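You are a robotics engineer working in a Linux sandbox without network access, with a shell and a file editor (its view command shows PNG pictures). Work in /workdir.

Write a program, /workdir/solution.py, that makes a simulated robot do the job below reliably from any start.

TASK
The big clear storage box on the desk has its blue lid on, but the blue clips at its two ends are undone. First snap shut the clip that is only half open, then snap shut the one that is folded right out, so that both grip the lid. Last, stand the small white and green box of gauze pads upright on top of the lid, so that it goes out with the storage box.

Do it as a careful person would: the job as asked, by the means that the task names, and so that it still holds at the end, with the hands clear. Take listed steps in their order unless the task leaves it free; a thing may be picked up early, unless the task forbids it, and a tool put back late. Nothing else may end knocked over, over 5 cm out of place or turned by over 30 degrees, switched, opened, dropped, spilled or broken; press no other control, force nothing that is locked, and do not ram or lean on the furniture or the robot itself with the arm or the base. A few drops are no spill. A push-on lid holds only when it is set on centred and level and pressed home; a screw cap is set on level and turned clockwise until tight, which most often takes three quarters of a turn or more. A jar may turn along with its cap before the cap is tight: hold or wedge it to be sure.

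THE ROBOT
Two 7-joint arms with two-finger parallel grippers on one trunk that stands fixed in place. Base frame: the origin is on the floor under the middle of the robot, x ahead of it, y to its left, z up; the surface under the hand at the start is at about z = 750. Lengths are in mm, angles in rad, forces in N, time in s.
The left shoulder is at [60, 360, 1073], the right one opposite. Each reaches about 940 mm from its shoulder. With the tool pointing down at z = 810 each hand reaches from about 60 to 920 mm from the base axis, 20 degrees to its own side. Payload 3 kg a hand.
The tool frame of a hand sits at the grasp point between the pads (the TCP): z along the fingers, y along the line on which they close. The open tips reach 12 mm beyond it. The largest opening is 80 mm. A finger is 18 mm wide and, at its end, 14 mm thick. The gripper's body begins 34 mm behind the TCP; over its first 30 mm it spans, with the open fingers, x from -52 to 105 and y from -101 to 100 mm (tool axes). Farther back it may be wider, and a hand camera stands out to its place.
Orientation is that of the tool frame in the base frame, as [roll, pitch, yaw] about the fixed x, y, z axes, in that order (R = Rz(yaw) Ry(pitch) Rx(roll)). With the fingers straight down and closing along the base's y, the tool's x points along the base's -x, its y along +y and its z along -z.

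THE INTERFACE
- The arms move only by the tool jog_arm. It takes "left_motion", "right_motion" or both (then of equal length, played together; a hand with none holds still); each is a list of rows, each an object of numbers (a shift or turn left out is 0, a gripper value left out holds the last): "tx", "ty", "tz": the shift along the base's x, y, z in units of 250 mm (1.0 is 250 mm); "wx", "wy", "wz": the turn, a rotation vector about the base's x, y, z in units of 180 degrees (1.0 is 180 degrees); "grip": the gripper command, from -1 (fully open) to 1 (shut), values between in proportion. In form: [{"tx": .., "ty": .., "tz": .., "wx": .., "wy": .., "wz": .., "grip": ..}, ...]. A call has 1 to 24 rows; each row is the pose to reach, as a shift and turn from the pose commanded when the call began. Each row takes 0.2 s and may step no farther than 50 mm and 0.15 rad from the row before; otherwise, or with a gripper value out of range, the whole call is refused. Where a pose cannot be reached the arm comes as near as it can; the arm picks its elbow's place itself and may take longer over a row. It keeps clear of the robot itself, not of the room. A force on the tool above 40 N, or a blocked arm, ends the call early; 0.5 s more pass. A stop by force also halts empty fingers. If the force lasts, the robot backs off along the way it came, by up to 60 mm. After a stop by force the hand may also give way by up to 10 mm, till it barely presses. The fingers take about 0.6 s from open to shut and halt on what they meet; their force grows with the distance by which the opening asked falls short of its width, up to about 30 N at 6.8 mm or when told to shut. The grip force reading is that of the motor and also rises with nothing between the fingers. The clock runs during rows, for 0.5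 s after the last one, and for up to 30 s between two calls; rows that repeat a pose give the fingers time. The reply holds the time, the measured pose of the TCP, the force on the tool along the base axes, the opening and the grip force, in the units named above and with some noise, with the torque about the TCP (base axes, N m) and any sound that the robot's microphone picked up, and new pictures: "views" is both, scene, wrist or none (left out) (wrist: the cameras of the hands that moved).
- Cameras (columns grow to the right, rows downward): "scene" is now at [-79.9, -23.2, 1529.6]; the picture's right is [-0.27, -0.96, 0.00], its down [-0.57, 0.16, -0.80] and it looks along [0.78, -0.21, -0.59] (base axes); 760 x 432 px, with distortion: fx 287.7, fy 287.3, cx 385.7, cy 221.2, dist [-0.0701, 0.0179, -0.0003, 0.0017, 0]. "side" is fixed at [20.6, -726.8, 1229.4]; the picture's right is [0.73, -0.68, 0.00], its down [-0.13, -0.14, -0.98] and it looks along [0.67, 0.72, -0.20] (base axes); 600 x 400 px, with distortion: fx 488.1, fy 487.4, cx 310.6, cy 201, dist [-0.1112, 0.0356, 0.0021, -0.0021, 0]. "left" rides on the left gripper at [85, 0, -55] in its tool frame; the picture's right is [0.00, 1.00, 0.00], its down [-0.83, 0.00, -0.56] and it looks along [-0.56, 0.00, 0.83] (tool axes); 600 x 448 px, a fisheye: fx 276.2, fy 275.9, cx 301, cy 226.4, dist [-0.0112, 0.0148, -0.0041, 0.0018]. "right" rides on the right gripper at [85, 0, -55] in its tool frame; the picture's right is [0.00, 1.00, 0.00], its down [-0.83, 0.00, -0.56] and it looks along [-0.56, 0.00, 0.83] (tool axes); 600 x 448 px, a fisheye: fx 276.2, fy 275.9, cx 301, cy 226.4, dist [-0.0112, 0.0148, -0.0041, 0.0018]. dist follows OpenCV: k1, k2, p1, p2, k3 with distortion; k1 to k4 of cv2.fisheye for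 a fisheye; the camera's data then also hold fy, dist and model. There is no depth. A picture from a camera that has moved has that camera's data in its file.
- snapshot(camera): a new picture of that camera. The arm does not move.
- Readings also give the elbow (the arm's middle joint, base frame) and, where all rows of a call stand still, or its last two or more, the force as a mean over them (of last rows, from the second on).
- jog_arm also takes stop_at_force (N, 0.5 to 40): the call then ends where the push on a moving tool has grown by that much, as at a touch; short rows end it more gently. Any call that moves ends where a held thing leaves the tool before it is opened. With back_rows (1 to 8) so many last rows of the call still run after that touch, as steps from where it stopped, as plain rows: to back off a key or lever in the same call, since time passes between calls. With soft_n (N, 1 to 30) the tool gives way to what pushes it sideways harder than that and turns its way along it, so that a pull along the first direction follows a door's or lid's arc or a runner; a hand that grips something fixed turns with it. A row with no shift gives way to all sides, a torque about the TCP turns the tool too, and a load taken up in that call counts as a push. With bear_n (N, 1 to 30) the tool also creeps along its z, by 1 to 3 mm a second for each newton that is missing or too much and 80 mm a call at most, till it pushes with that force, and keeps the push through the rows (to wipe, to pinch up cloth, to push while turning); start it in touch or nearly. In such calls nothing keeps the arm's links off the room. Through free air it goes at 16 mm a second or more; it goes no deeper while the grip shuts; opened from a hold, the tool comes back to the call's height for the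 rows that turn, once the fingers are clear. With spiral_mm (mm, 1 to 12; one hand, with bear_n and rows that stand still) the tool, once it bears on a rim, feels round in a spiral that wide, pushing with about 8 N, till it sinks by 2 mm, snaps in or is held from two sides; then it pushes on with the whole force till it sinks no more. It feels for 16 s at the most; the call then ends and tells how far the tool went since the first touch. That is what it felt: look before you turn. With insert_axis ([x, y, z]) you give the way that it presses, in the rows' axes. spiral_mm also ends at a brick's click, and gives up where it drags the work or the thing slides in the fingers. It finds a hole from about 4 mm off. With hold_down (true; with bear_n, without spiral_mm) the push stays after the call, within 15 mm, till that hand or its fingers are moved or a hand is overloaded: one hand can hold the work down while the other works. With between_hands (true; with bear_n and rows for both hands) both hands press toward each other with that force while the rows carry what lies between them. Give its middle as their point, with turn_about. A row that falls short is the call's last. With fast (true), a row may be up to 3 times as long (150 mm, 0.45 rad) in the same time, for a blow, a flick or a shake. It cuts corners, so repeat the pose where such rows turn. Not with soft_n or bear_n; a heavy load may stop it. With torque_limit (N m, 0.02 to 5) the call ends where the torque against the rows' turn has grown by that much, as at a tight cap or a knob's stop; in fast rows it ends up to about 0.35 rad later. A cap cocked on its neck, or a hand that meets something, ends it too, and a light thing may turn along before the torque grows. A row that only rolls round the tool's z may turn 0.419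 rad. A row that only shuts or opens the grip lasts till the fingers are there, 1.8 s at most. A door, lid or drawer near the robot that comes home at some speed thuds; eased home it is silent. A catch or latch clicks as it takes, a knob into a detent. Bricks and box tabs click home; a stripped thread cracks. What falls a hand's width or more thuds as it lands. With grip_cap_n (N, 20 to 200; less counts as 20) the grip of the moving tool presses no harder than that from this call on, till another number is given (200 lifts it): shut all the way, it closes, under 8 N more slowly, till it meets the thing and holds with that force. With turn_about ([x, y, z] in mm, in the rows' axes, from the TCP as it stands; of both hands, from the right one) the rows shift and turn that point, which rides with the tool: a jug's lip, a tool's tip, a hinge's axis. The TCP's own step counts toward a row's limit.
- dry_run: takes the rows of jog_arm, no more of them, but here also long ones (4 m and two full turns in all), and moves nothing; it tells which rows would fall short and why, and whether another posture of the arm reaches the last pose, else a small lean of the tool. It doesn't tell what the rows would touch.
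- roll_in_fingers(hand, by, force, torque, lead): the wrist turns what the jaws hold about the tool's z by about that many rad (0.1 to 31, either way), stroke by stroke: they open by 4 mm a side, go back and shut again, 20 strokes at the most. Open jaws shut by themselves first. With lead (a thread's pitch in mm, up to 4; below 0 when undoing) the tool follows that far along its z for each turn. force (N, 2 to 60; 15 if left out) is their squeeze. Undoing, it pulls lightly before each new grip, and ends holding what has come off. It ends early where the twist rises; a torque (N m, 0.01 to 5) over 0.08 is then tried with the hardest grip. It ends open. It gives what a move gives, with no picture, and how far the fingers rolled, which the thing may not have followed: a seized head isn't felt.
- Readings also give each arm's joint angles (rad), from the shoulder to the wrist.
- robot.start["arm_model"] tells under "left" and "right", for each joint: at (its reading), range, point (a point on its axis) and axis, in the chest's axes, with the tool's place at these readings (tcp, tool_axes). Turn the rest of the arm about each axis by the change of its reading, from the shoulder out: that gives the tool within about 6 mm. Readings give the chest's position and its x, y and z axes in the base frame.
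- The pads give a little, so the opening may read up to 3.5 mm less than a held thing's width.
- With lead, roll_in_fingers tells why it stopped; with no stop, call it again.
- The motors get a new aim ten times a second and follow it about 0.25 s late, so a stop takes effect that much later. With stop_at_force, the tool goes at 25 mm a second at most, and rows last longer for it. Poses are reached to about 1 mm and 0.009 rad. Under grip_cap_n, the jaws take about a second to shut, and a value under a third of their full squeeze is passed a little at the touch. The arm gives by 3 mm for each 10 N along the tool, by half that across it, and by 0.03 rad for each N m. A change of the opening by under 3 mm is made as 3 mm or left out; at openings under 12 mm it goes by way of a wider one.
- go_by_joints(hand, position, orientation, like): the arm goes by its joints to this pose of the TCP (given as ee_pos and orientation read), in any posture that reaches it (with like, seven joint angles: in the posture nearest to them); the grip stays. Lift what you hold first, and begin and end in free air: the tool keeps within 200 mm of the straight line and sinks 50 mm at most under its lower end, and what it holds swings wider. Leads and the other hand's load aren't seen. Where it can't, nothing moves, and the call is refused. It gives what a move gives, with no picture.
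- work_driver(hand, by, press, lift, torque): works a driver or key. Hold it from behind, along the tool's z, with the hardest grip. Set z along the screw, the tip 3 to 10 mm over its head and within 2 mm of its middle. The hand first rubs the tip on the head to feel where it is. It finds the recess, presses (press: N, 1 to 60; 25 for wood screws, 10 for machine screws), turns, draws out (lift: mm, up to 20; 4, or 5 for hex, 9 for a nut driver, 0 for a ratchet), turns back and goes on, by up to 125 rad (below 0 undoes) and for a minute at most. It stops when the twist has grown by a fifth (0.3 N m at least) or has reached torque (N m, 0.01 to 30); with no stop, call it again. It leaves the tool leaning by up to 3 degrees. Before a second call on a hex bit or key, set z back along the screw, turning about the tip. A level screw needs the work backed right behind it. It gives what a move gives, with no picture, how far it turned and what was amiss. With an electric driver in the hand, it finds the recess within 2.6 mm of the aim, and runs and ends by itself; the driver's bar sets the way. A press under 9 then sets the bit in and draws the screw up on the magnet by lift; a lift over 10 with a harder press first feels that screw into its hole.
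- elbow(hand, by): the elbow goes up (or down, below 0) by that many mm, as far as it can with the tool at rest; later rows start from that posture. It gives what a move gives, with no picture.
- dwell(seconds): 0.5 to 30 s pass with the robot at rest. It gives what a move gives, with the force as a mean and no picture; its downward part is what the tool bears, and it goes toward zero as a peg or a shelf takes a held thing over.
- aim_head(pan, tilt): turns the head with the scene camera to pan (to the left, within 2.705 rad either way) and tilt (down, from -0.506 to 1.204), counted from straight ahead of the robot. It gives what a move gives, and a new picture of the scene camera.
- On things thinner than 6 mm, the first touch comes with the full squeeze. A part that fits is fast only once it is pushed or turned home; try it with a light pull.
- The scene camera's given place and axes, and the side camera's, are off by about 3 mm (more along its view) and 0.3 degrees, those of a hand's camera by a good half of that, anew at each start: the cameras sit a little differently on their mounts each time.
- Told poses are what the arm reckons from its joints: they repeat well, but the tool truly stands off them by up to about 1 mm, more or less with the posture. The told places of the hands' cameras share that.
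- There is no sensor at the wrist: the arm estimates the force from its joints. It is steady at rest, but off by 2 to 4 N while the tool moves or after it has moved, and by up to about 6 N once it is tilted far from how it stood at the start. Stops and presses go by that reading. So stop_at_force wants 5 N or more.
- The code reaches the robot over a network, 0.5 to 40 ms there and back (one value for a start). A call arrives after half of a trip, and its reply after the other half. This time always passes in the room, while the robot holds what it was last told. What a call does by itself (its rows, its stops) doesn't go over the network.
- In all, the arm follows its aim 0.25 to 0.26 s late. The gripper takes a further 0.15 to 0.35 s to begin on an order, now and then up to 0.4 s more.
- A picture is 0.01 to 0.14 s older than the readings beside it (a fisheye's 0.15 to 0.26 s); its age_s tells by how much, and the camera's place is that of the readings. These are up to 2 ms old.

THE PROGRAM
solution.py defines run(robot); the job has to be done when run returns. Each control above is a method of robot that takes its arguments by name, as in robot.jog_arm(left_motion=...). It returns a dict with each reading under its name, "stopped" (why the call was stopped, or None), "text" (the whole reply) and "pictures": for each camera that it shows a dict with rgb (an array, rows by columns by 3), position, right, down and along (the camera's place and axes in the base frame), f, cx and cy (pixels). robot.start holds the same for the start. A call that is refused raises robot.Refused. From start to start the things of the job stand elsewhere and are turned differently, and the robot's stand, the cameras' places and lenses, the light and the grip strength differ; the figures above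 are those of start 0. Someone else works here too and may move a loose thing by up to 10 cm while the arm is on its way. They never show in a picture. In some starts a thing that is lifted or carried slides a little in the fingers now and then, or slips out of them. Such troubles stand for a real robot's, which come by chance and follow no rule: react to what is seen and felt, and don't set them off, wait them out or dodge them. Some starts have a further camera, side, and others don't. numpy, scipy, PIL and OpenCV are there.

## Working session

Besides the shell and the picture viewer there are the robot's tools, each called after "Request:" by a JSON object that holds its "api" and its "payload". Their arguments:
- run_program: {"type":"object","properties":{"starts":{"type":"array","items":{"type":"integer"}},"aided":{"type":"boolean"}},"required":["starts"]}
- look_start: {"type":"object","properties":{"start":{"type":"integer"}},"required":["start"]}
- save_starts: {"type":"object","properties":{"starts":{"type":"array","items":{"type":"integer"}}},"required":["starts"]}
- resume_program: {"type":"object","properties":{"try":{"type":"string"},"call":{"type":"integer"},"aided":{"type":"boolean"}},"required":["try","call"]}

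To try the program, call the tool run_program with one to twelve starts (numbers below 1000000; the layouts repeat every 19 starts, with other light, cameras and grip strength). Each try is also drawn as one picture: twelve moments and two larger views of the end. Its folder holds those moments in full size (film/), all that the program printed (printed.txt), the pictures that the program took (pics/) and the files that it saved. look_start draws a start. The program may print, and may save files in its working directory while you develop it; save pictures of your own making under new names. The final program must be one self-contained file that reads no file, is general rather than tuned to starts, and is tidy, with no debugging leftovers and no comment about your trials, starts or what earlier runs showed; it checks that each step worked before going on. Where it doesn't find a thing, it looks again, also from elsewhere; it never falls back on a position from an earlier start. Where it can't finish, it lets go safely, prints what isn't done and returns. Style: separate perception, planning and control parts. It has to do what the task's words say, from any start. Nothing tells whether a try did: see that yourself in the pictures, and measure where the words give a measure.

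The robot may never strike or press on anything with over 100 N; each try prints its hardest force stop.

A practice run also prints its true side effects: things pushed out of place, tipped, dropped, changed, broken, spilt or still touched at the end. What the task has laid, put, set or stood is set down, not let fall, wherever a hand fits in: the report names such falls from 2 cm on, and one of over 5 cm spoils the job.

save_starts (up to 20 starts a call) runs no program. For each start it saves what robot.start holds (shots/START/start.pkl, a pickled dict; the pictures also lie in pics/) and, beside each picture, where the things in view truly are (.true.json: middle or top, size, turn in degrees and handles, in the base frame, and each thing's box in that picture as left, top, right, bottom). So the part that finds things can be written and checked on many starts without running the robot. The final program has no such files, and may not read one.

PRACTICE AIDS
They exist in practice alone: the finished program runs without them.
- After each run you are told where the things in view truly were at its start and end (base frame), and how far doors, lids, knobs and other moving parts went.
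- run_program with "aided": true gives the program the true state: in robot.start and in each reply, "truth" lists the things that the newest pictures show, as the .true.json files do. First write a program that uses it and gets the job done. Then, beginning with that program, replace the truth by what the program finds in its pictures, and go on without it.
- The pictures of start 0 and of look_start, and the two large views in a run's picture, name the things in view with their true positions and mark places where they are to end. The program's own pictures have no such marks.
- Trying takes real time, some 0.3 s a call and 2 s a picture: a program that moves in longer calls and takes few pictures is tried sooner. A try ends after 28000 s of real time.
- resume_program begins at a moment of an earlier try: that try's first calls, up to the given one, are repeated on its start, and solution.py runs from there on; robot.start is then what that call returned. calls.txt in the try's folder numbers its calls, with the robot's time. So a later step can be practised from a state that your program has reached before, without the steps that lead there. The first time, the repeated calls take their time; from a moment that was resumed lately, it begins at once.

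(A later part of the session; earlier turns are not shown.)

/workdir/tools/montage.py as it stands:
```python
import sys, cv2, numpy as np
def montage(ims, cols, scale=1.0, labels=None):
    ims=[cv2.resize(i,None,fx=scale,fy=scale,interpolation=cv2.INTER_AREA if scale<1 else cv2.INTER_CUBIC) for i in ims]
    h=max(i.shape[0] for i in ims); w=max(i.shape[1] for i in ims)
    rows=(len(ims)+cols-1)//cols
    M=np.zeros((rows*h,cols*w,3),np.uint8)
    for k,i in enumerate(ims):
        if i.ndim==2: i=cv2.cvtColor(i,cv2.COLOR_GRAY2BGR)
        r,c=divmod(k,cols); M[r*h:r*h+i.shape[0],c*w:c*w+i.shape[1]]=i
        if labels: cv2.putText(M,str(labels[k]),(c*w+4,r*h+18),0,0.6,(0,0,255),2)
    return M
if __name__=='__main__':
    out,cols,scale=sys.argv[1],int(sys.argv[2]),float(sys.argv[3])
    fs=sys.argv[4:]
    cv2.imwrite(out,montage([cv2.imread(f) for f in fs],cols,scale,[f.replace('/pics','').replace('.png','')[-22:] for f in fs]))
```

View /workdir/view/m1.png

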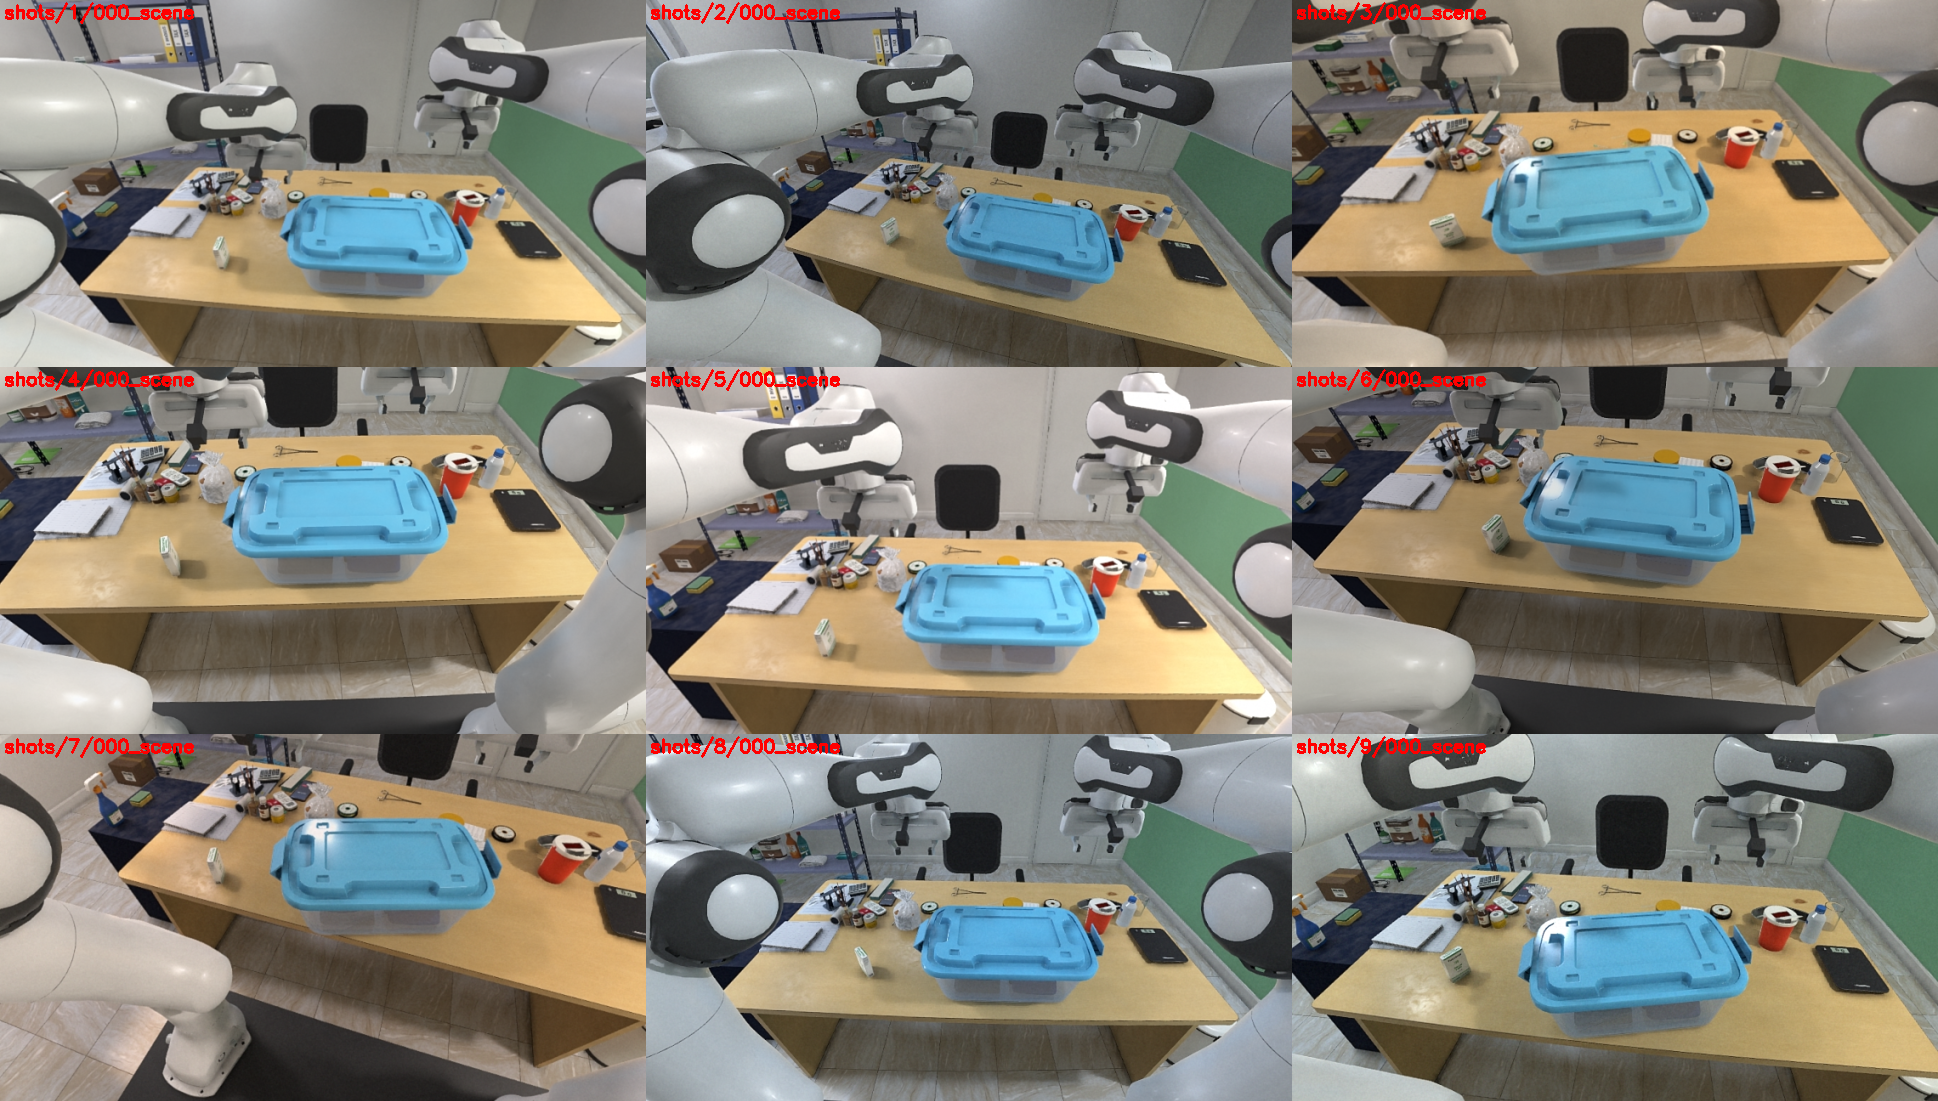

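View /workdir/view/m2.png

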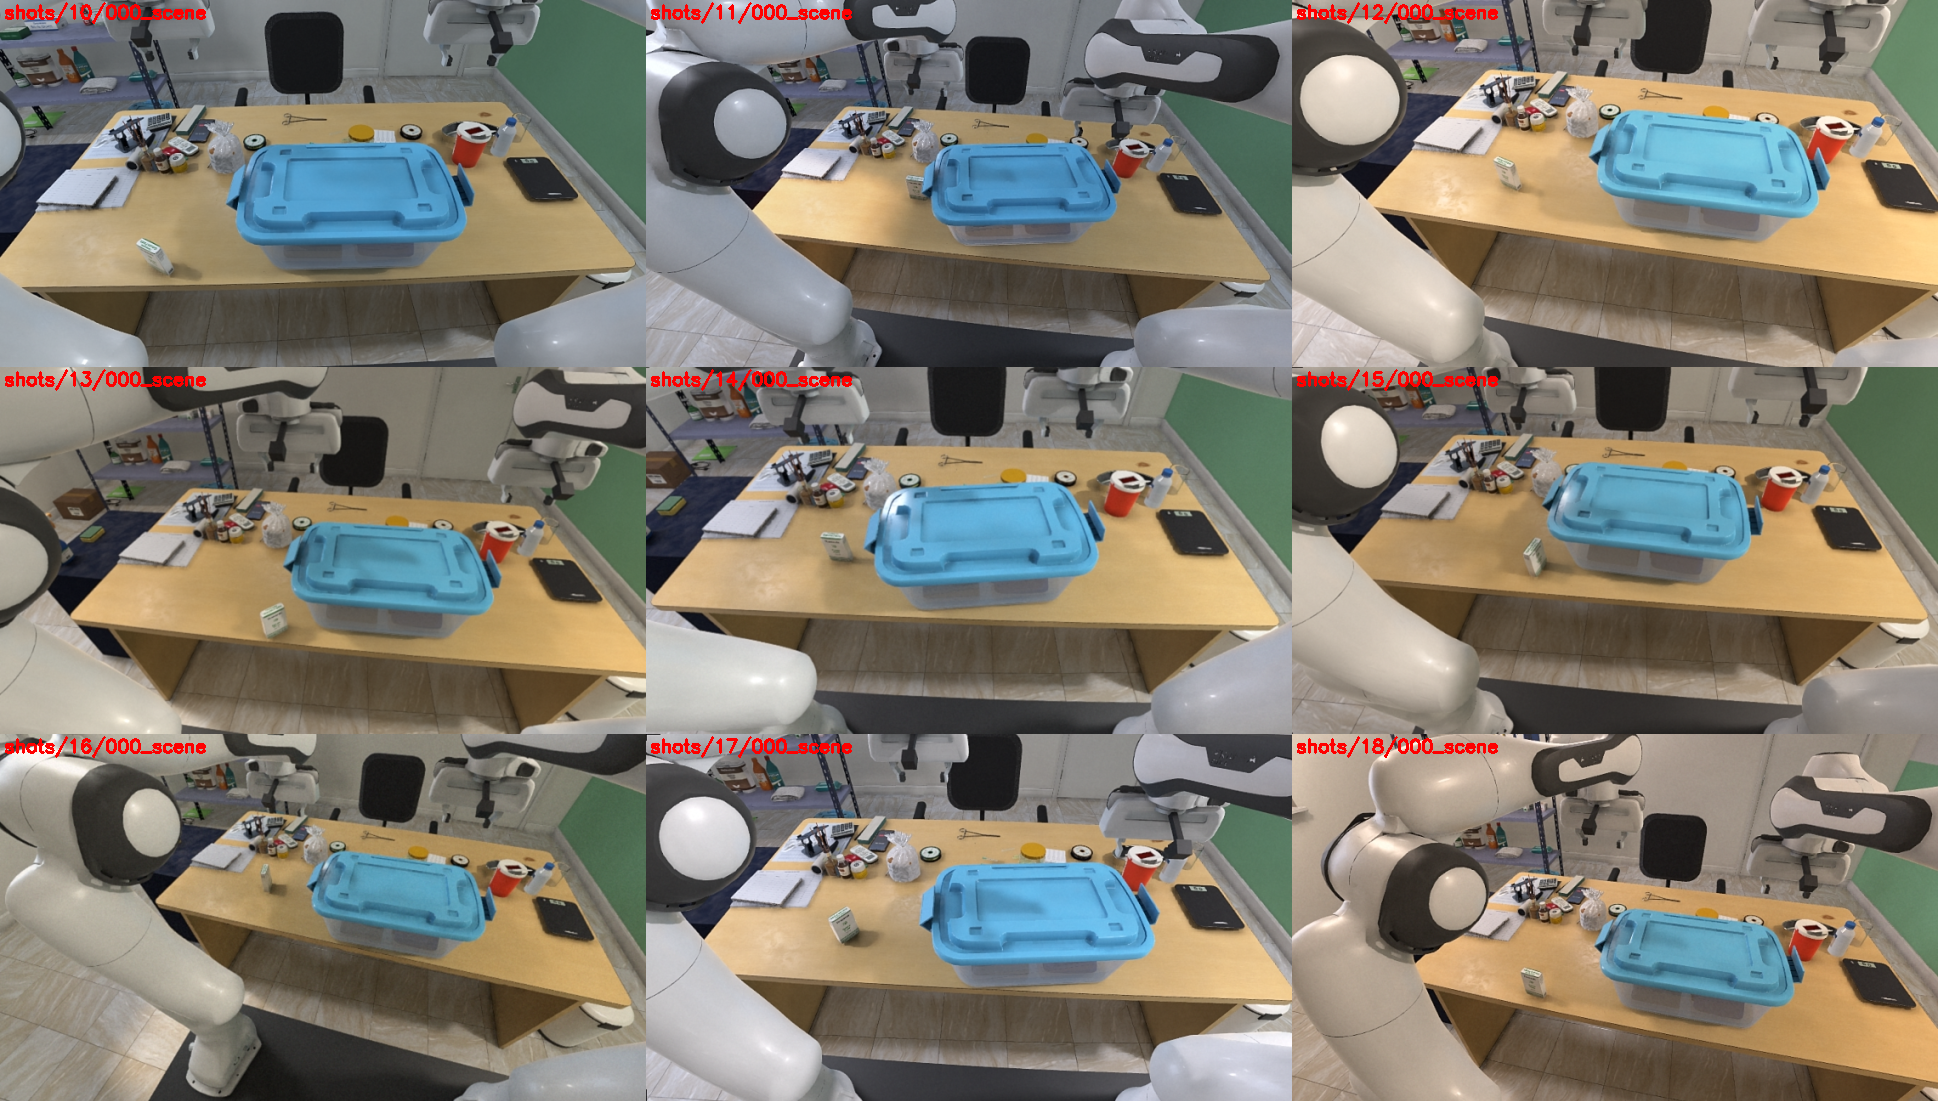

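View /workdir/view/z.png

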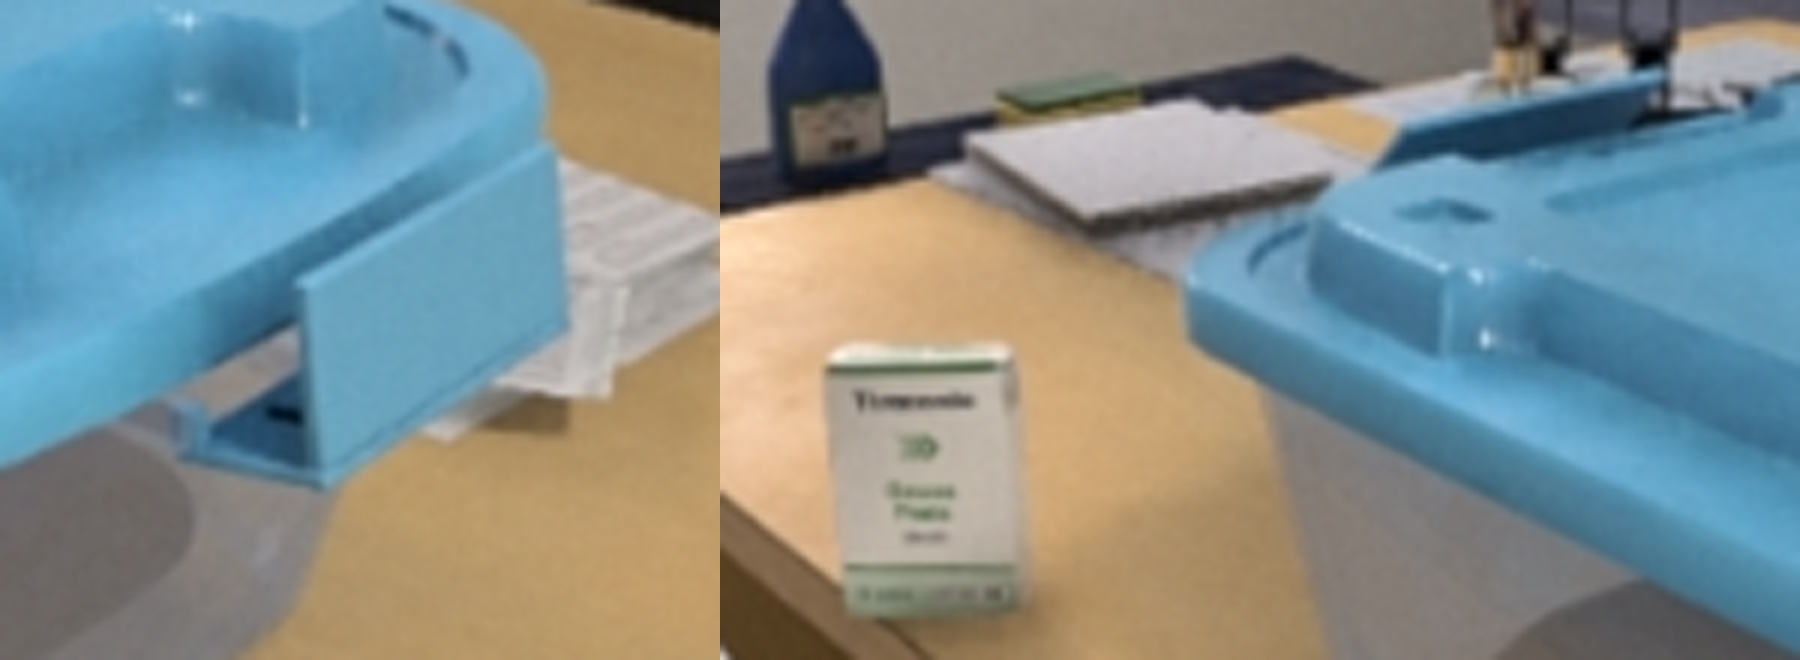

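```bash
cd /workdir; mkdir -p dev; cat > dev/base.py <<'EOF'
import numpy as np, cv2, pickle
from scipy.spatial.transform import Rotation as Rot

def rz(a): return Rot.from_rotvec([0,0,a]).as_matrix()
def rot(axis,a): return Rot.from_rotvec(np.asarray(axis,float)*a).as_matrix()
DOWN=np.diag([-1.,1.,-1.])

class Dev:
    def __init__(s,robot):
        s.robot=robot; s.last=robot.start; s.cmd={}; s.grip={'left':-1,'right':-1}
        for h in ('left','right'): s.sync(h)
    def pose(s,h):
        return np.array(s.last[h+'_ee_pos'],float), Rot.from_euler('xyz',s.last[h+'_orientation']).as_matrix()
    def sync(s,h): s.cmd[h]=s.pose(h)
    def show(s,tag,hs=('left','right')):
        r=s.last
        print(tag,'t',r.get('t'),'stopped',r['stopped'],[l for l in r['text'].split('\n') if 'sound' in l.lower() or 'heard' in l.lower()])
        for h in hs:
            print('   ',h,r[h+'_ee_pos'],'cmd',np.round(s.cmd[h][0],1),'F',r[h+'_ft_force'],'open',r[h+'_opening'],r[h+'_grasp_force'])
    def path(s,paths,step=45,turn=0.13,grip=None,**kw):
        """paths: hand -> list of (p,R) way points, same count"""
        hs=list(paths); seq={h:[] for h in hs}; prev={h:s.cmd[h] for h in hs}
        for k in range(len(paths[hs[0]])):
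            n=1
            for h in hs:
                p,R=paths[h][k]; p0,R0=prev[h]
                n=max(n,int(np.ceil(max(np.linalg.norm(p-p0)/step,Rot.from_matrix(R@R0.T).magnitude()/turn))))
            for h in hs:
                p,R=paths[h][k]; p0,R0=prev[h]; w=Rot.from_matrix(R@R0.T).as_rotvec()
                for i in range(1,n+1): seq[h].append((p0+(p-p0)*i/n,Rot.from_rotvec(w*i/n).as_matrix()@R0))
                prev[h]=(np.asarray(p,float),R)
        N=len(seq[hs[0]])
        for a in range(0,N,24):
            args={}
            for h in hs:
                p0,R0=s.cmd[h]; rows=[]
                for p,R in seq[h][a:a+24]:
                    t=(p-p0)/250; w=Rot.from_matrix(R@R0.T).as_rotvec()/np.pi
                    row=dict(zip(('tx','ty','tz','wx','wy','wz'),map(float,[*t,*w])))
                    if grip is not None: row['grip']=float(grip[h] if isinstance(grip,dict) else grip)
                    rows.append(row)
                args[h+'_motion']=rows
            k2=dict(kw)
            if a+24<N: k2.pop('views',None)
            s.last=s.robot.jog_arm(**args,**k2)
            if s.last['stopped'] or 'bear_n' in kw or 'soft_n' in kw:
                for h in hs: s.sync(h)
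                if s.last['stopped']: return s.last
            else:
                for h in hs: s.cmd[h]=seq[h][min(a+24,N)-1]
        return s.last
    def go(s,h,p,R=None,**kw):
        return s.path({h:[(np.array(p,float),s.cmd[h][1] if R is None else R)]},**kw)
def truth(r,name):
    t=r['truth']; t=t['things'] if isinstance(t,dict) else t
    for x in t:
        if x['name']==name: return x
EOF
cat > dev/e1.py <<'EOF'
def run(robot):
    d=Dev(robot)
    print(robot.start['truth'])
    tilt=rot([0,1,0],-0.75)@DOWN
    d.path({'left':[(np.array([640,220,1080.]),DOWN)],'right':[(np.array([640,-420,1080.]),DOWN)]},grip=1,views='wrist'); d.show('above')
    print(d.last['text'])
    d.path({'left':[(np.array([680,230,1000.]),DOWN)],'right':[(np.array([680,-430,1000.]),DOWN)]},views='wrist'); d.show('above2')
    d.path({'left':[(np.array([500,240,1050.]),tilt),(np.array([500,235,985.]),tilt)],'right':[(np.array([500,-440,1050.]),tilt),(np.array([500,-435,985.]),tilt)]},views='both'); d.show('side')
    print(robot.snapshot(camera='side')['text'])
EOF
cat dev/base.py dev/e1.py > solution.py
```

```text
(no output)
```

Request:
{"api": "run_program", "payload": {"starts": [0], "aided": true}}

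```text
start 0: the program ran to its end; ended at 6 s after 4 calls; force stops 0; side effects: none; picture: runs/002_start0/film.png
truly, at the start (base frame, mm): rear box clip middle [630.0, 197.0, 927.0], turned to 42.0 degrees (shut 0.0, open 80.0); front box clip middle [630.0, -408.0, 913.0], turned to 80.0 degrees (shut 0.0, open 80.0); box of gauze pads middle [445.0, 339.0, 802.0], turned -40.0 degrees; storage box lid middle [630.0, -100.0, 940.0], turned -180.0 degrees
truly, at the end (base frame, mm): rear box clip middle [630.0, 197.0, 927.0], turned to 42.0 degrees (shut 0.0, open 80.0); front box clip middle [630.0, -408.0, 913.0], turned to 80.0 degrees (shut 0.0, open 80.0); box of gauze pads middle [445.0, 339.0, 802.0], turned -40.0 degrees; storage box lid middle [630.0, -100.0, 940.0], turned -180.0 degrees; folded hand towel middle [630.0, 0.0, 782.0], turned -180.0 degrees; folded hand towel middle [630.0, -200.0, 782.0], turned -180.0 degrees; storage box middle [630.0, -100.0, 837.0], turned -180.0 degrees; sharps bin flap middle [872.0, -564.0, 898.0], turned to 150.0 degrees (shut 0.0, open 150.0)
truly, parts that move: rear box clip turns from 0 (shut) to 80 (open) degrees: 42 at the start, 42 to 42 on the way, 42 at the end; front box clip turns from 0 (shut) to 80 (open) degrees: 80 at the start, 80 to 80 on the way, 80 at the end; sharps bin flap turns from 0 (shut) to 150 (open) degrees: 150 at the start, 150 to 150 on the way, 150 at the end
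[{'name': 'rear box clip', 'centre': [630.0, 197.0, 927.0], 'handles': [[630.0, 211.0, 924.0]], 'moves': 'turns', 'axis': [-1.0, 0.0, 0.0], 'pivot': [630.0, 183.0, 903.0], 'now': 42.0, 'shut_open': [0.0, 80.0]}, {'name': 'front box clip', 'centre': [630.0, -408.0, 913.0], 'handles': [[630.0, -417.0, 902.0]], 'moves': 'turns', 'axis': [1.0, 0.0, 0.0], 'pivot': [630.0, -383.0, 903.0], 'now': 80.0, 'shut_open': [0.0, 80.0]}, {'name': 'box of gauze pads', 'centre': [445.0, 339.0, 802.0], 'size': [72.0, 26.0, 105.0], 'yaw': -40.0, 'tilt': 0, 'foot_top_z': [750.0, 855.0]}, {'name': 'storage box lid', 'centre': [630.0, -100.0, 940.0], 'size': [359.0, 566.0, 30.0], 'yaw': -180.0, 'tilt': 0, 'foot_top_z': [925.0, 955.0]}]
above t 2.3 stopped None []
    left [640.3, 219.7, 1080.1] cmd [ 640.  220. 1080.] F [0.6, 1.1, -0.1] open 0.0 19.5
    right [639.6, -419.9, 1080.1] cmd [ 640. -420. 1080.] F [0.1, 0.2, 0.0] open 0.0 21.2
t: 2.3
left_ee_pos: [640.3, 219.7, 1080.1]
left_orientation: [3.138, -0.004, -3.138]
left_ft_force: [0.6, 1.1, -0.1]
left_wrist_torque: [-0.3, 0.04, 0.16]
left_opening: 0.0
left_grasp_force: 19.5
left_joint angles: [0.119, 0.143, 0.126, 1.862, -0.023, 1.14, 0.257]
left_elbow: [183.9, 335.1, 1373.9]
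right_ee_pos: [639.6, -419.9, 1080.1]
right_orientation: [-3.14, 0.0, -3.14]
right_ft_force: [0.1, 0.2, 0.0]
right_wrist_torque: [0.01, -0.06, -0.06]
right_opening: 0.0
right_grasp_force: 21.2
right_joint angles: [-0.017, 0.098, -0.089, 1.923, 0.007, 1.121, -0.11]
right_elbow: [172.1, -368.9, 1378.9]
left joints allow a turn about the tool's z of: [3.84, -1.745]
right joints allow a turn about the tool's z of: [2.094, -3.491]
chest position: [0.0, -0.1, 1072.9]
chest axes: [[1.0, 0.0, 0.0], [0.0, 1.0, 0.0], [0.0, 0.0, 1.0]]
head pan, tilt: [-0.269, 0.637]
above2 t 4.0 stopped None []
    left [679.6, 229.6, 999.7] cmd [ 680.  230. 1000.] F [0.5, 1.0, -0.8] open 0.0 20.0
    right [679.1, -430.0, 1000.6] cmd [ 680. -430. 1000.] F [-0.6, 1.3, -0.2] open 0.0 21.1
side t 6.3 stopped None []
    left [500.1, 234.9, 984.4] cmd [500. 235. 985.] F [2.6, -0.6, 0.6] open 0.0 20.4
    right [499.5, -435.5, 985.9] cmd [ 500. -435.  985.] F [0.8, 1.5, 0.7] open 0.0 21.2
taken
```

```bash
cd /workdir; ls runs/002_start0 runs/002_start0/pics; cat runs/002_start0/calls.txt; cd runs/002_start0/pics; python3 /workdir/tools/montage.py /workdir/view/m1.png 3 1.0 $(ls 00[1-3]_left.png) $(ls 00[1-3]_right.png)
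```

```text
runs/002_start0:
calls.txt
film
film.png
pics
printed.txt
solution.py

runs/002_start0/pics:
000_left.json
000_left.png
000_right.json
000_right.png
000_scene.json
000_scene.png
000_side.json
000_side.png
001_left.json
001_left.png
001_right.json
001_right.png
002_left.json
002_left.png
002_right.json
002_right.png
003_left.json
003_left.png
003_right.json
003_right.png
003_scene.json
003_scene.png
004_side.json
004_side.png
1 2.3 s jog_arm
2 4.0 s jog_arm
3 6.3 s jog_arm
4 6.3 s snapshot
```

View /workdir/view/m1.png

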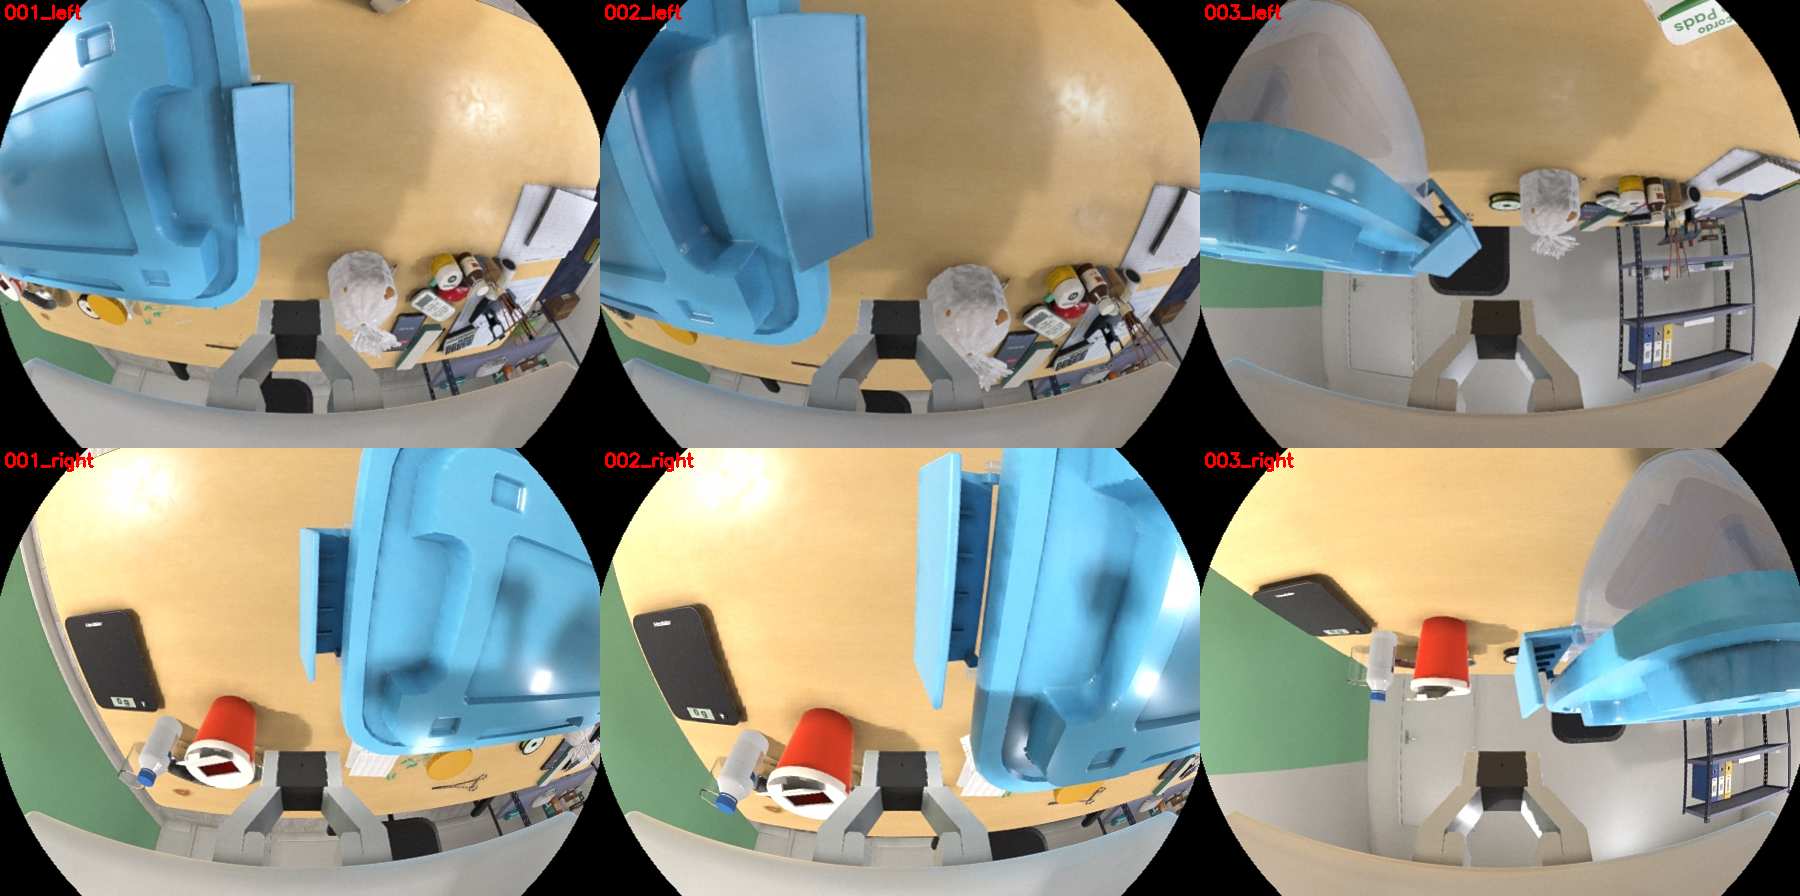

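```bash
cd /workdir; cat > dev/cam.py <<'EOF'
import numpy as np, cv2, json
class Camera:
    """One picture with its lens model."""
    def __init__(self, pic):
        self.rgb = np.asarray(pic["rgb"])
        self.position = np.asarray(pic["position"], float)
        axes = np.array([pic["right"], pic["down"], pic["along"]], float)
        u, _, vt = np.linalg.svd(axes)
        self.axes = u @ vt
        self.focal = np.array([pic["f"], pic.get("fy", pic["f"])], float)
        self.centre = np.array([pic["cx"], pic["cy"]], float)
        self.dist = np.asarray(pic["dist"], float)
        self.fisheye = pic["model"] == "fisheye"
    def project(self, points):
        q = (np.asarray(points, float) - self.position) @ self.axes.T
        x, y, z = q[..., 0], q[..., 1], q[..., 2]
        k = self.dist
        if self.fisheye:
            r = np.maximum(np.hypot(x, y), 1e-9)
            t = np.arctan2(r, z)
            t2 = t * t
            s = t * (1 + t2 * (k[0] + t2 * (k[1] + t2 * (k[2] + t2 * k[3])))) / r
            xy = np.stack([x * s, y * s], -1)
        else:
            z = np.maximum(z, 1e-3)
            x, y = x / z, y / z
            r2 = x * x + y * y
            s = 1 + r2 * (k[0] + r2 * (k[1] + r2 * k[4]))
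            xy = np.stack([x * s + 2 * k[2] * x * y + k[3] * (r2 + 2 * x * x),
                           y * s + k[2] * (r2 + 2 * y * y) + 2 * k[3] * x * y], -1)
        return xy * self.focal + self.centre
    def rays(self, pixels):
        xy = (np.asarray(pixels, float) - self.centre) / self.focal
        k = self.dist
        if self.fisheye:
            r = np.maximum(np.linalg.norm(xy, axis=-1), 1e-9)
            t = r.copy()
            for _ in range(8):
                t2 = t * t
                t = r / (1 + t2 * (k[0] + t2 * (k[1] + t2 * (k[2] + t2 * k[3]))))
            q = np.concatenate([xy * (np.sin(t) / r)[..., None], np.cos(t)[..., None]], -1)
        else:
            p = cv2.undistortPointsIter(xy.reshape(-1, 1, 2), np.eye(3), k, None, None,(cv2.TERM_CRITERIA_COUNT,20,0)).reshape(xy.shape)
            q = np.concatenate([p, np.ones(p.shape[:-1] + (1,))], -1)
            q /= np.linalg.norm(q, axis=-1, keepdims=True)
        return q @ self.axes
    def on_plane(self, pixels, z):
        d=self.rays(pixels)
        return self.position + d*((z-self.position[2])/d[...,2])[...,None]
def load(path):
    path=path.replace('.png','')
    j=json.load(open(path+'.json')); j['rgb']=cv2.imread(path+'.png')[...,::-1].copy()
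    return Camera(j)
def ortho(cam,origin,e1,e2,r1,r2,res):
    a=np.arange(r1[0],r1[1],res); b=np.arange(r2[0],r2[1],res)
    P=np.asarray(origin,float)+a[None,:,None]*np.asarray(e1,float)+b[:,None,None]*np.asarray(e2,float)
    uv=cam.project(P).astype(np.float32)
    return cv2.remap(cam.rgb,uv[...,0],uv[...,1],cv2.INTER_CUBIC)[...,::-1].copy()
def grid(im,r1,r2,res,step=10):
    for a in np.arange(np.ceil(r1[0]/step)*step,r1[1],step):
        x=int(round((a-r1[0])/res)); im[:,x]=(im[:,x]*0.6).astype(np.uint8); cv2.putText(im,str(int(a)),(x+2,12),0,0.35,(0,0,255),1)
    for b in np.arange(np.ceil(r2[0]/step)*step,r2[1],step):
        y=int(round((b-r2[0])/res)); im[y]=(im[y]*0.6).astype(np.uint8); cv2.putText(im,str(int(b)),(2,y-2),0,0.35,(0,0,255),1)
    return im
def triangulate(cams,pix):
    A=np.zeros((3,3)); b=np.zeros(3); L=[]
    for c,p in zip(cams,pix):
        d=c.rays(np.array(p,float)); M=np.eye(3)-np.outer(d,d); A+=M; b+=M@c.position; L.append((M,c.position))
    x=np.linalg.solve(A,b)
    return x,[round(float(np.linalg.norm(M@(x-p))),1) for M,p in L]
EOF
python3 - <<'EOF'
import sys; sys.path[:0]=['dev','tools']
from cam import *; from montage import montage
P='runs/002_start0/pics/'
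L=[load(P+f'00{i}_left') for i in (1,2,3)]; R=[load(P+f'00{i}_right') for i in (1,2,3)]
print('L corner near',triangulate(L,[(293,84),(264,14),(281,249)]))
print('L tip near',triangulate(L,[(233,88),(152,16),(231,277)]))
print('L corner far',triangulate(L[:2],[(294,220),(272,236)]))
print('L tip far',triangulate(L[:2],[(245,238),(198,271)]))
x0=630-58
ims=[grid(ortho(L[2],[x0,183,903],[0,1,0],[0,0,-1],(-40,60),(-70,20),0.125),(-40,60),(-70,20),0.125),
grid(ortho(R[2],[x0,-383,903],[0,-1,0],[0,0,-1],(-40,60),(-70,20),0.125),(-40,60),(-70,20),0.125)]
cv2.imwrite('view/z.png',montage(ims,2))
EOF
```

```text
L corner near (array([571.80006372, 217.27559058, 942.08812837]), [3.5, 2.5, 4.8])
L tip near (array([571.31419396, 182.87639269, 962.66100837]), [5.2, 2.8, 7.6])
L corner far (array([688.522026  , 213.34423292, 926.0080121 ]), [0.8, 0.8])
L tip far (array([691.97328131, 173.53522103, 951.32256471]), [1.0, 1.0])
```

View /workdir/view/z.png

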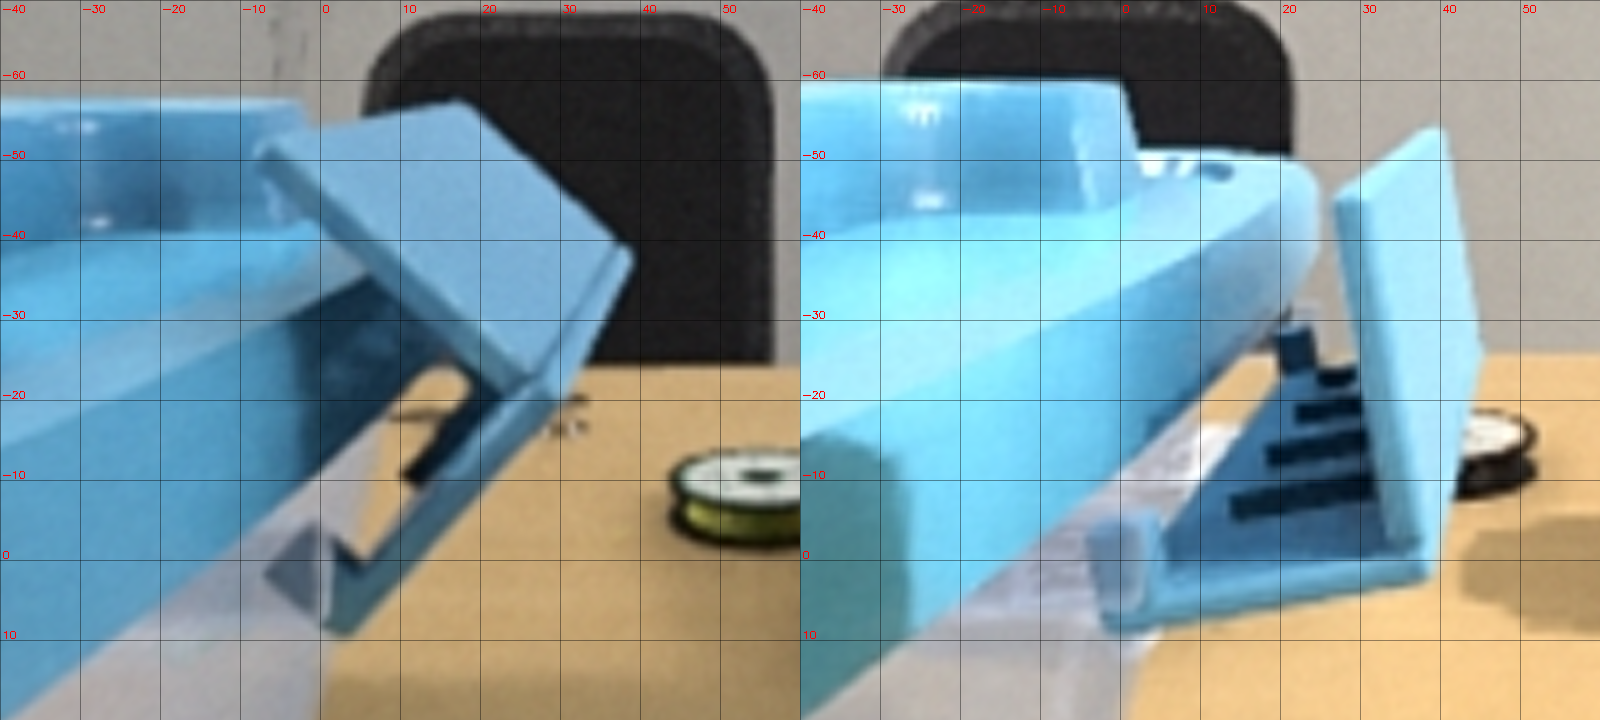

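```bash
cd /workdir; cat > dev/e2.py <<'EOF'
def run(robot):
    d=Dev(robot)
    d.path({'left':[(np.array([640,220,1080.]),DOWN)],'right':[(np.array([640,-420,1080.]),DOWN)]},grip=1,views='wrist'); d.show('above')
    clips={n:truth(d.last,n) for n in ('rear box clip','front box clip')}
    for h,n in (('left','rear box clip'),('right','front box clip')):
        c=clips[n]; piv=np.array(c['pivot']); ax=np.array(c['axis']); out=np.cross(ax,[0,0,1.])
        def tcp(th,a=-30,b=36.2):
            t=np.radians(th); u=a*np.cos(t)+b*np.sin(t); z=-a*np.sin(t)+b*np.cos(t)
            return piv+out*(u+12)+np.array([0,0,z+12.])
        th=c['now']
        d.go(h,tcp(th,b=50)+[0,0,50]); d.go(h,tcp(th,b=50),views='wrist'); d.show('pre',[h])
        for t in list(np.arange(th+5,20,-10))+[20,15,10,6,3,0,-3,-6,-9,-12]:
            p=tcp(t) if t>=0 else tcp(0)+[0,0,np.radians(t)*30]
            d.go(h,p,views='wrist'); d.show('th %.0f'%t,[h]); print('      clip',truth(d.last,n)['now'],truth(d.last,'storage box lid')['centre'])
            if d.last['stopped']: break
        d.go(h,d.cmd[h][0]+[0,0,120],views='wrist');  print('      clip',truth(d.last,n)['now'])
    robot.snapshot(camera='scene')
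EOF
cat dev/base.py dev/e2.py > solution.py
```

```text
(no output)
```

Request:
{"api": "run_program", "payload": {"starts": [0], "aided": true}}

```text
start 0: the program ran to its end; ended at 31 s after 38 calls; force stops 0; side effects: none; picture: runs/003_start0/film.png
truly, at the start (base frame, mm): rear box clip middle [630.0, 197.0, 927.0], turned to 42.0 degrees (shut 0.0, open 80.0); front box clip middle [630.0, -408.0, 913.0], turned to 80.0 degrees (shut 0.0, open 80.0); box of gauze pads middle [445.0, 339.0, 802.0], turned -40.0 degrees; storage box lid middle [630.0, -100.0, 940.0], turned -180.0 degrees
truly, at the end (base frame, mm): rear box clip middle [631.0, 175.0, 930.0], turned to -0.0 degrees (shut 0.0, open 80.0); front box clip middle [630.0, -380.0, 930.0], turned to -0.0 degrees (shut 0.0, open 80.0); box of gauze pads middle [445.0, 339.0, 802.0], turned -40.0 degrees; storage box lid middle [630.0, -102.0, 940.0], turned 180.0 degrees; folded hand towel middle [630.0, -202.0, 782.0], turned 180.0 degrees; folded hand towel middle [631.0, -2.0, 782.0], turned 180.0 degrees; sharps bin flap middle [872.0, -564.0, 898.0], turned to 150.0 degrees (shut 0.0, open 150.0); storage box middle [630.0, -102.0, 837.0], turned 180.0 degrees; jar lid middle [924.0, -153.0, 871.0], turned 90.0 degrees; sharps bin middle [910.0, -550.0, 817.0], turned 110.0 degrees; empty blister strip middle [926.0, -280.0, 778.0], turned -158.0 degrees; wrapped fruit cake middle [948.0, 345.0, 828.0], turned 90.0 degrees; empty blister strip middle [927.0, -251.0, 759.0], turned -14.0 degrees; suture jar middle [924.0, -153.0, 812.0], turned 90.0 degrees; empty blister strip middle [931.0, -249.0, 753.0], turned -4.0 degrees
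truly, parts that move: rear box clip turns from 0 (shut) to 80 (open) degrees: 42 at the start, -0 to 42 on the way, -0 at the end; front box clip turns from 0 (shut) to 80 (open) degrees: 80 at the start, -0 to 80 on the way, -0 at the end; sharps bin flap turns from 0 (shut) to 150 (open) degrees: 150 at the start, 150 to 150 on the way, 150 at the end; kitchen scale tare button slides from 0 (shut) to 2 (open) mm: -0 at the start, -0 to -0 on the way, -0 at the end
5] open 0.0 21.5
      clip 68.7 [630.0, -102.0, 940.0]
th 65 t 19.8 stopped None []
    right [630.2, -416.1, 959.3] cmd [ 630.  -415.1  957.5] F [1.5, -1.6, 2.0] open 0.0 20.8
      clip 58.9 [630.0, -102.0, 940.0]
th 55 t 20.5 stopped None []
    right [630.3, -407.9, 961.7] cmd [ 630.  -407.4  960.3] F [0.7, -0.3, 3.7] open 0.0 21.0
      clip 48.1 [630.0, -102.0, 940.0]
th 45 t 21.2 stopped None []
    right [630.3, -399.4, 962.5] cmd [ 630.  -399.4  961.8] F [1.0, -1.4, 2.7] open 0.0 21.3
      clip 37.7 [630.0, -102.0, 940.0]
th 35 t 21.9 stopped None []
    right [630.0, -391.3, 962.0] cmd [ 630.  -391.2  961.9] F [0.8, -1.4, 1.0] open 0.0 20.7
      clip 27.8 [630.0, -102.0, 940.0]
th 25 t 22.6 stopped None []
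    right [629.6, -383.2, 960.6] cmd [ 630.  -383.1  960.5] F [-0.5, -0.8, 0.4] open 0.0 21.0
      clip 18.9 [630.0, -102.0, 940.0]
th 20 t 23.4 stopped None []
    right [629.7, -379.4, 959.2] cmd [ 630.  -379.2  959.3] F [0.1, -0.5, 0.5] open 0.0 20.7
      clip 14.6 [630.0, -102.0, 940.0]
th 15 t 24.1 stopped None []
    right [629.6, -374.9, 958.0] cmd [ 630.  -375.4  957.7] F [0.7, -1.0, 0.7] open 0.0 20.9
      clip 10.7 [630.0, -102.0, 940.0]
th 10 t 24.8 stopped None []
    right [629.4, -371.6, 956.0] cmd [ 630.  -371.7  955.9] F [0.2, -1.4, 1.1] open 0.0 21.2
      clip 6.0 [630.0, -102.0, 940.0]
th 6 t 25.5 stopped None []
    right [629.9, -370.6, 955.3] cmd [ 630.  -368.9  954.1] F [-0.8, -2.9, 3.8] open 0.0 21.1
      clip 5.3 [630.0, -102.0, 940.0]
th 3 t 26.2 stopped None []
    right [629.7, -369.4, 955.3] cmd [ 630.  -366.9  952.7] F [0.2, -3.5, 3.4] open 0.0 21.2
      clip 4.8 [630.0, -102.0, 940.0]
th 0 t 27.0 stopped None ['heard: click']
    right [629.9, -364.8, 952.9] cmd [ 630.  -365.   951.2] F [0.4, 0.9, 5.1] open 0.0 21.0
      clip -0.0 [630.0, -102.0, 940.0]
th -3 t 27.7 stopped None []
    right [629.9, -364.8, 952.9] cmd [ 630.  -365.   949.6] F [-0.3, 1.0, 7.5] open 0.0 20.8
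      clip -0.0 [630.0, -102.0, 940.0]
th -6 t 28.4 stopped None []
    right [629.9, -364.8, 952.9] cmd [ 630.  -365.   948.1] F [-1.6, 0.9, 11.4] open 0.0 20.7
      clip -0.0 [630.0, -102.0, 940.0]
th -9 t 29.1 stopped None []
    right [629.9, -364.8, 952.9] cmd [ 630.  -365.   946.5] F [-2.5, 0.8, 13.6] open 0.0 20.8
      clip -0.0 [630.0, -102.0, 940.0]
th -12 t 29.9 stopped None []
    right [630.0, -364.8, 952.8] cmd [ 630.  -365.   944.9] F [-3.8, 0.7, 17.3] open 0.0 20.6
      clip -0.0 [630.0, -102.0, 940.0]
      clip -0.0
```

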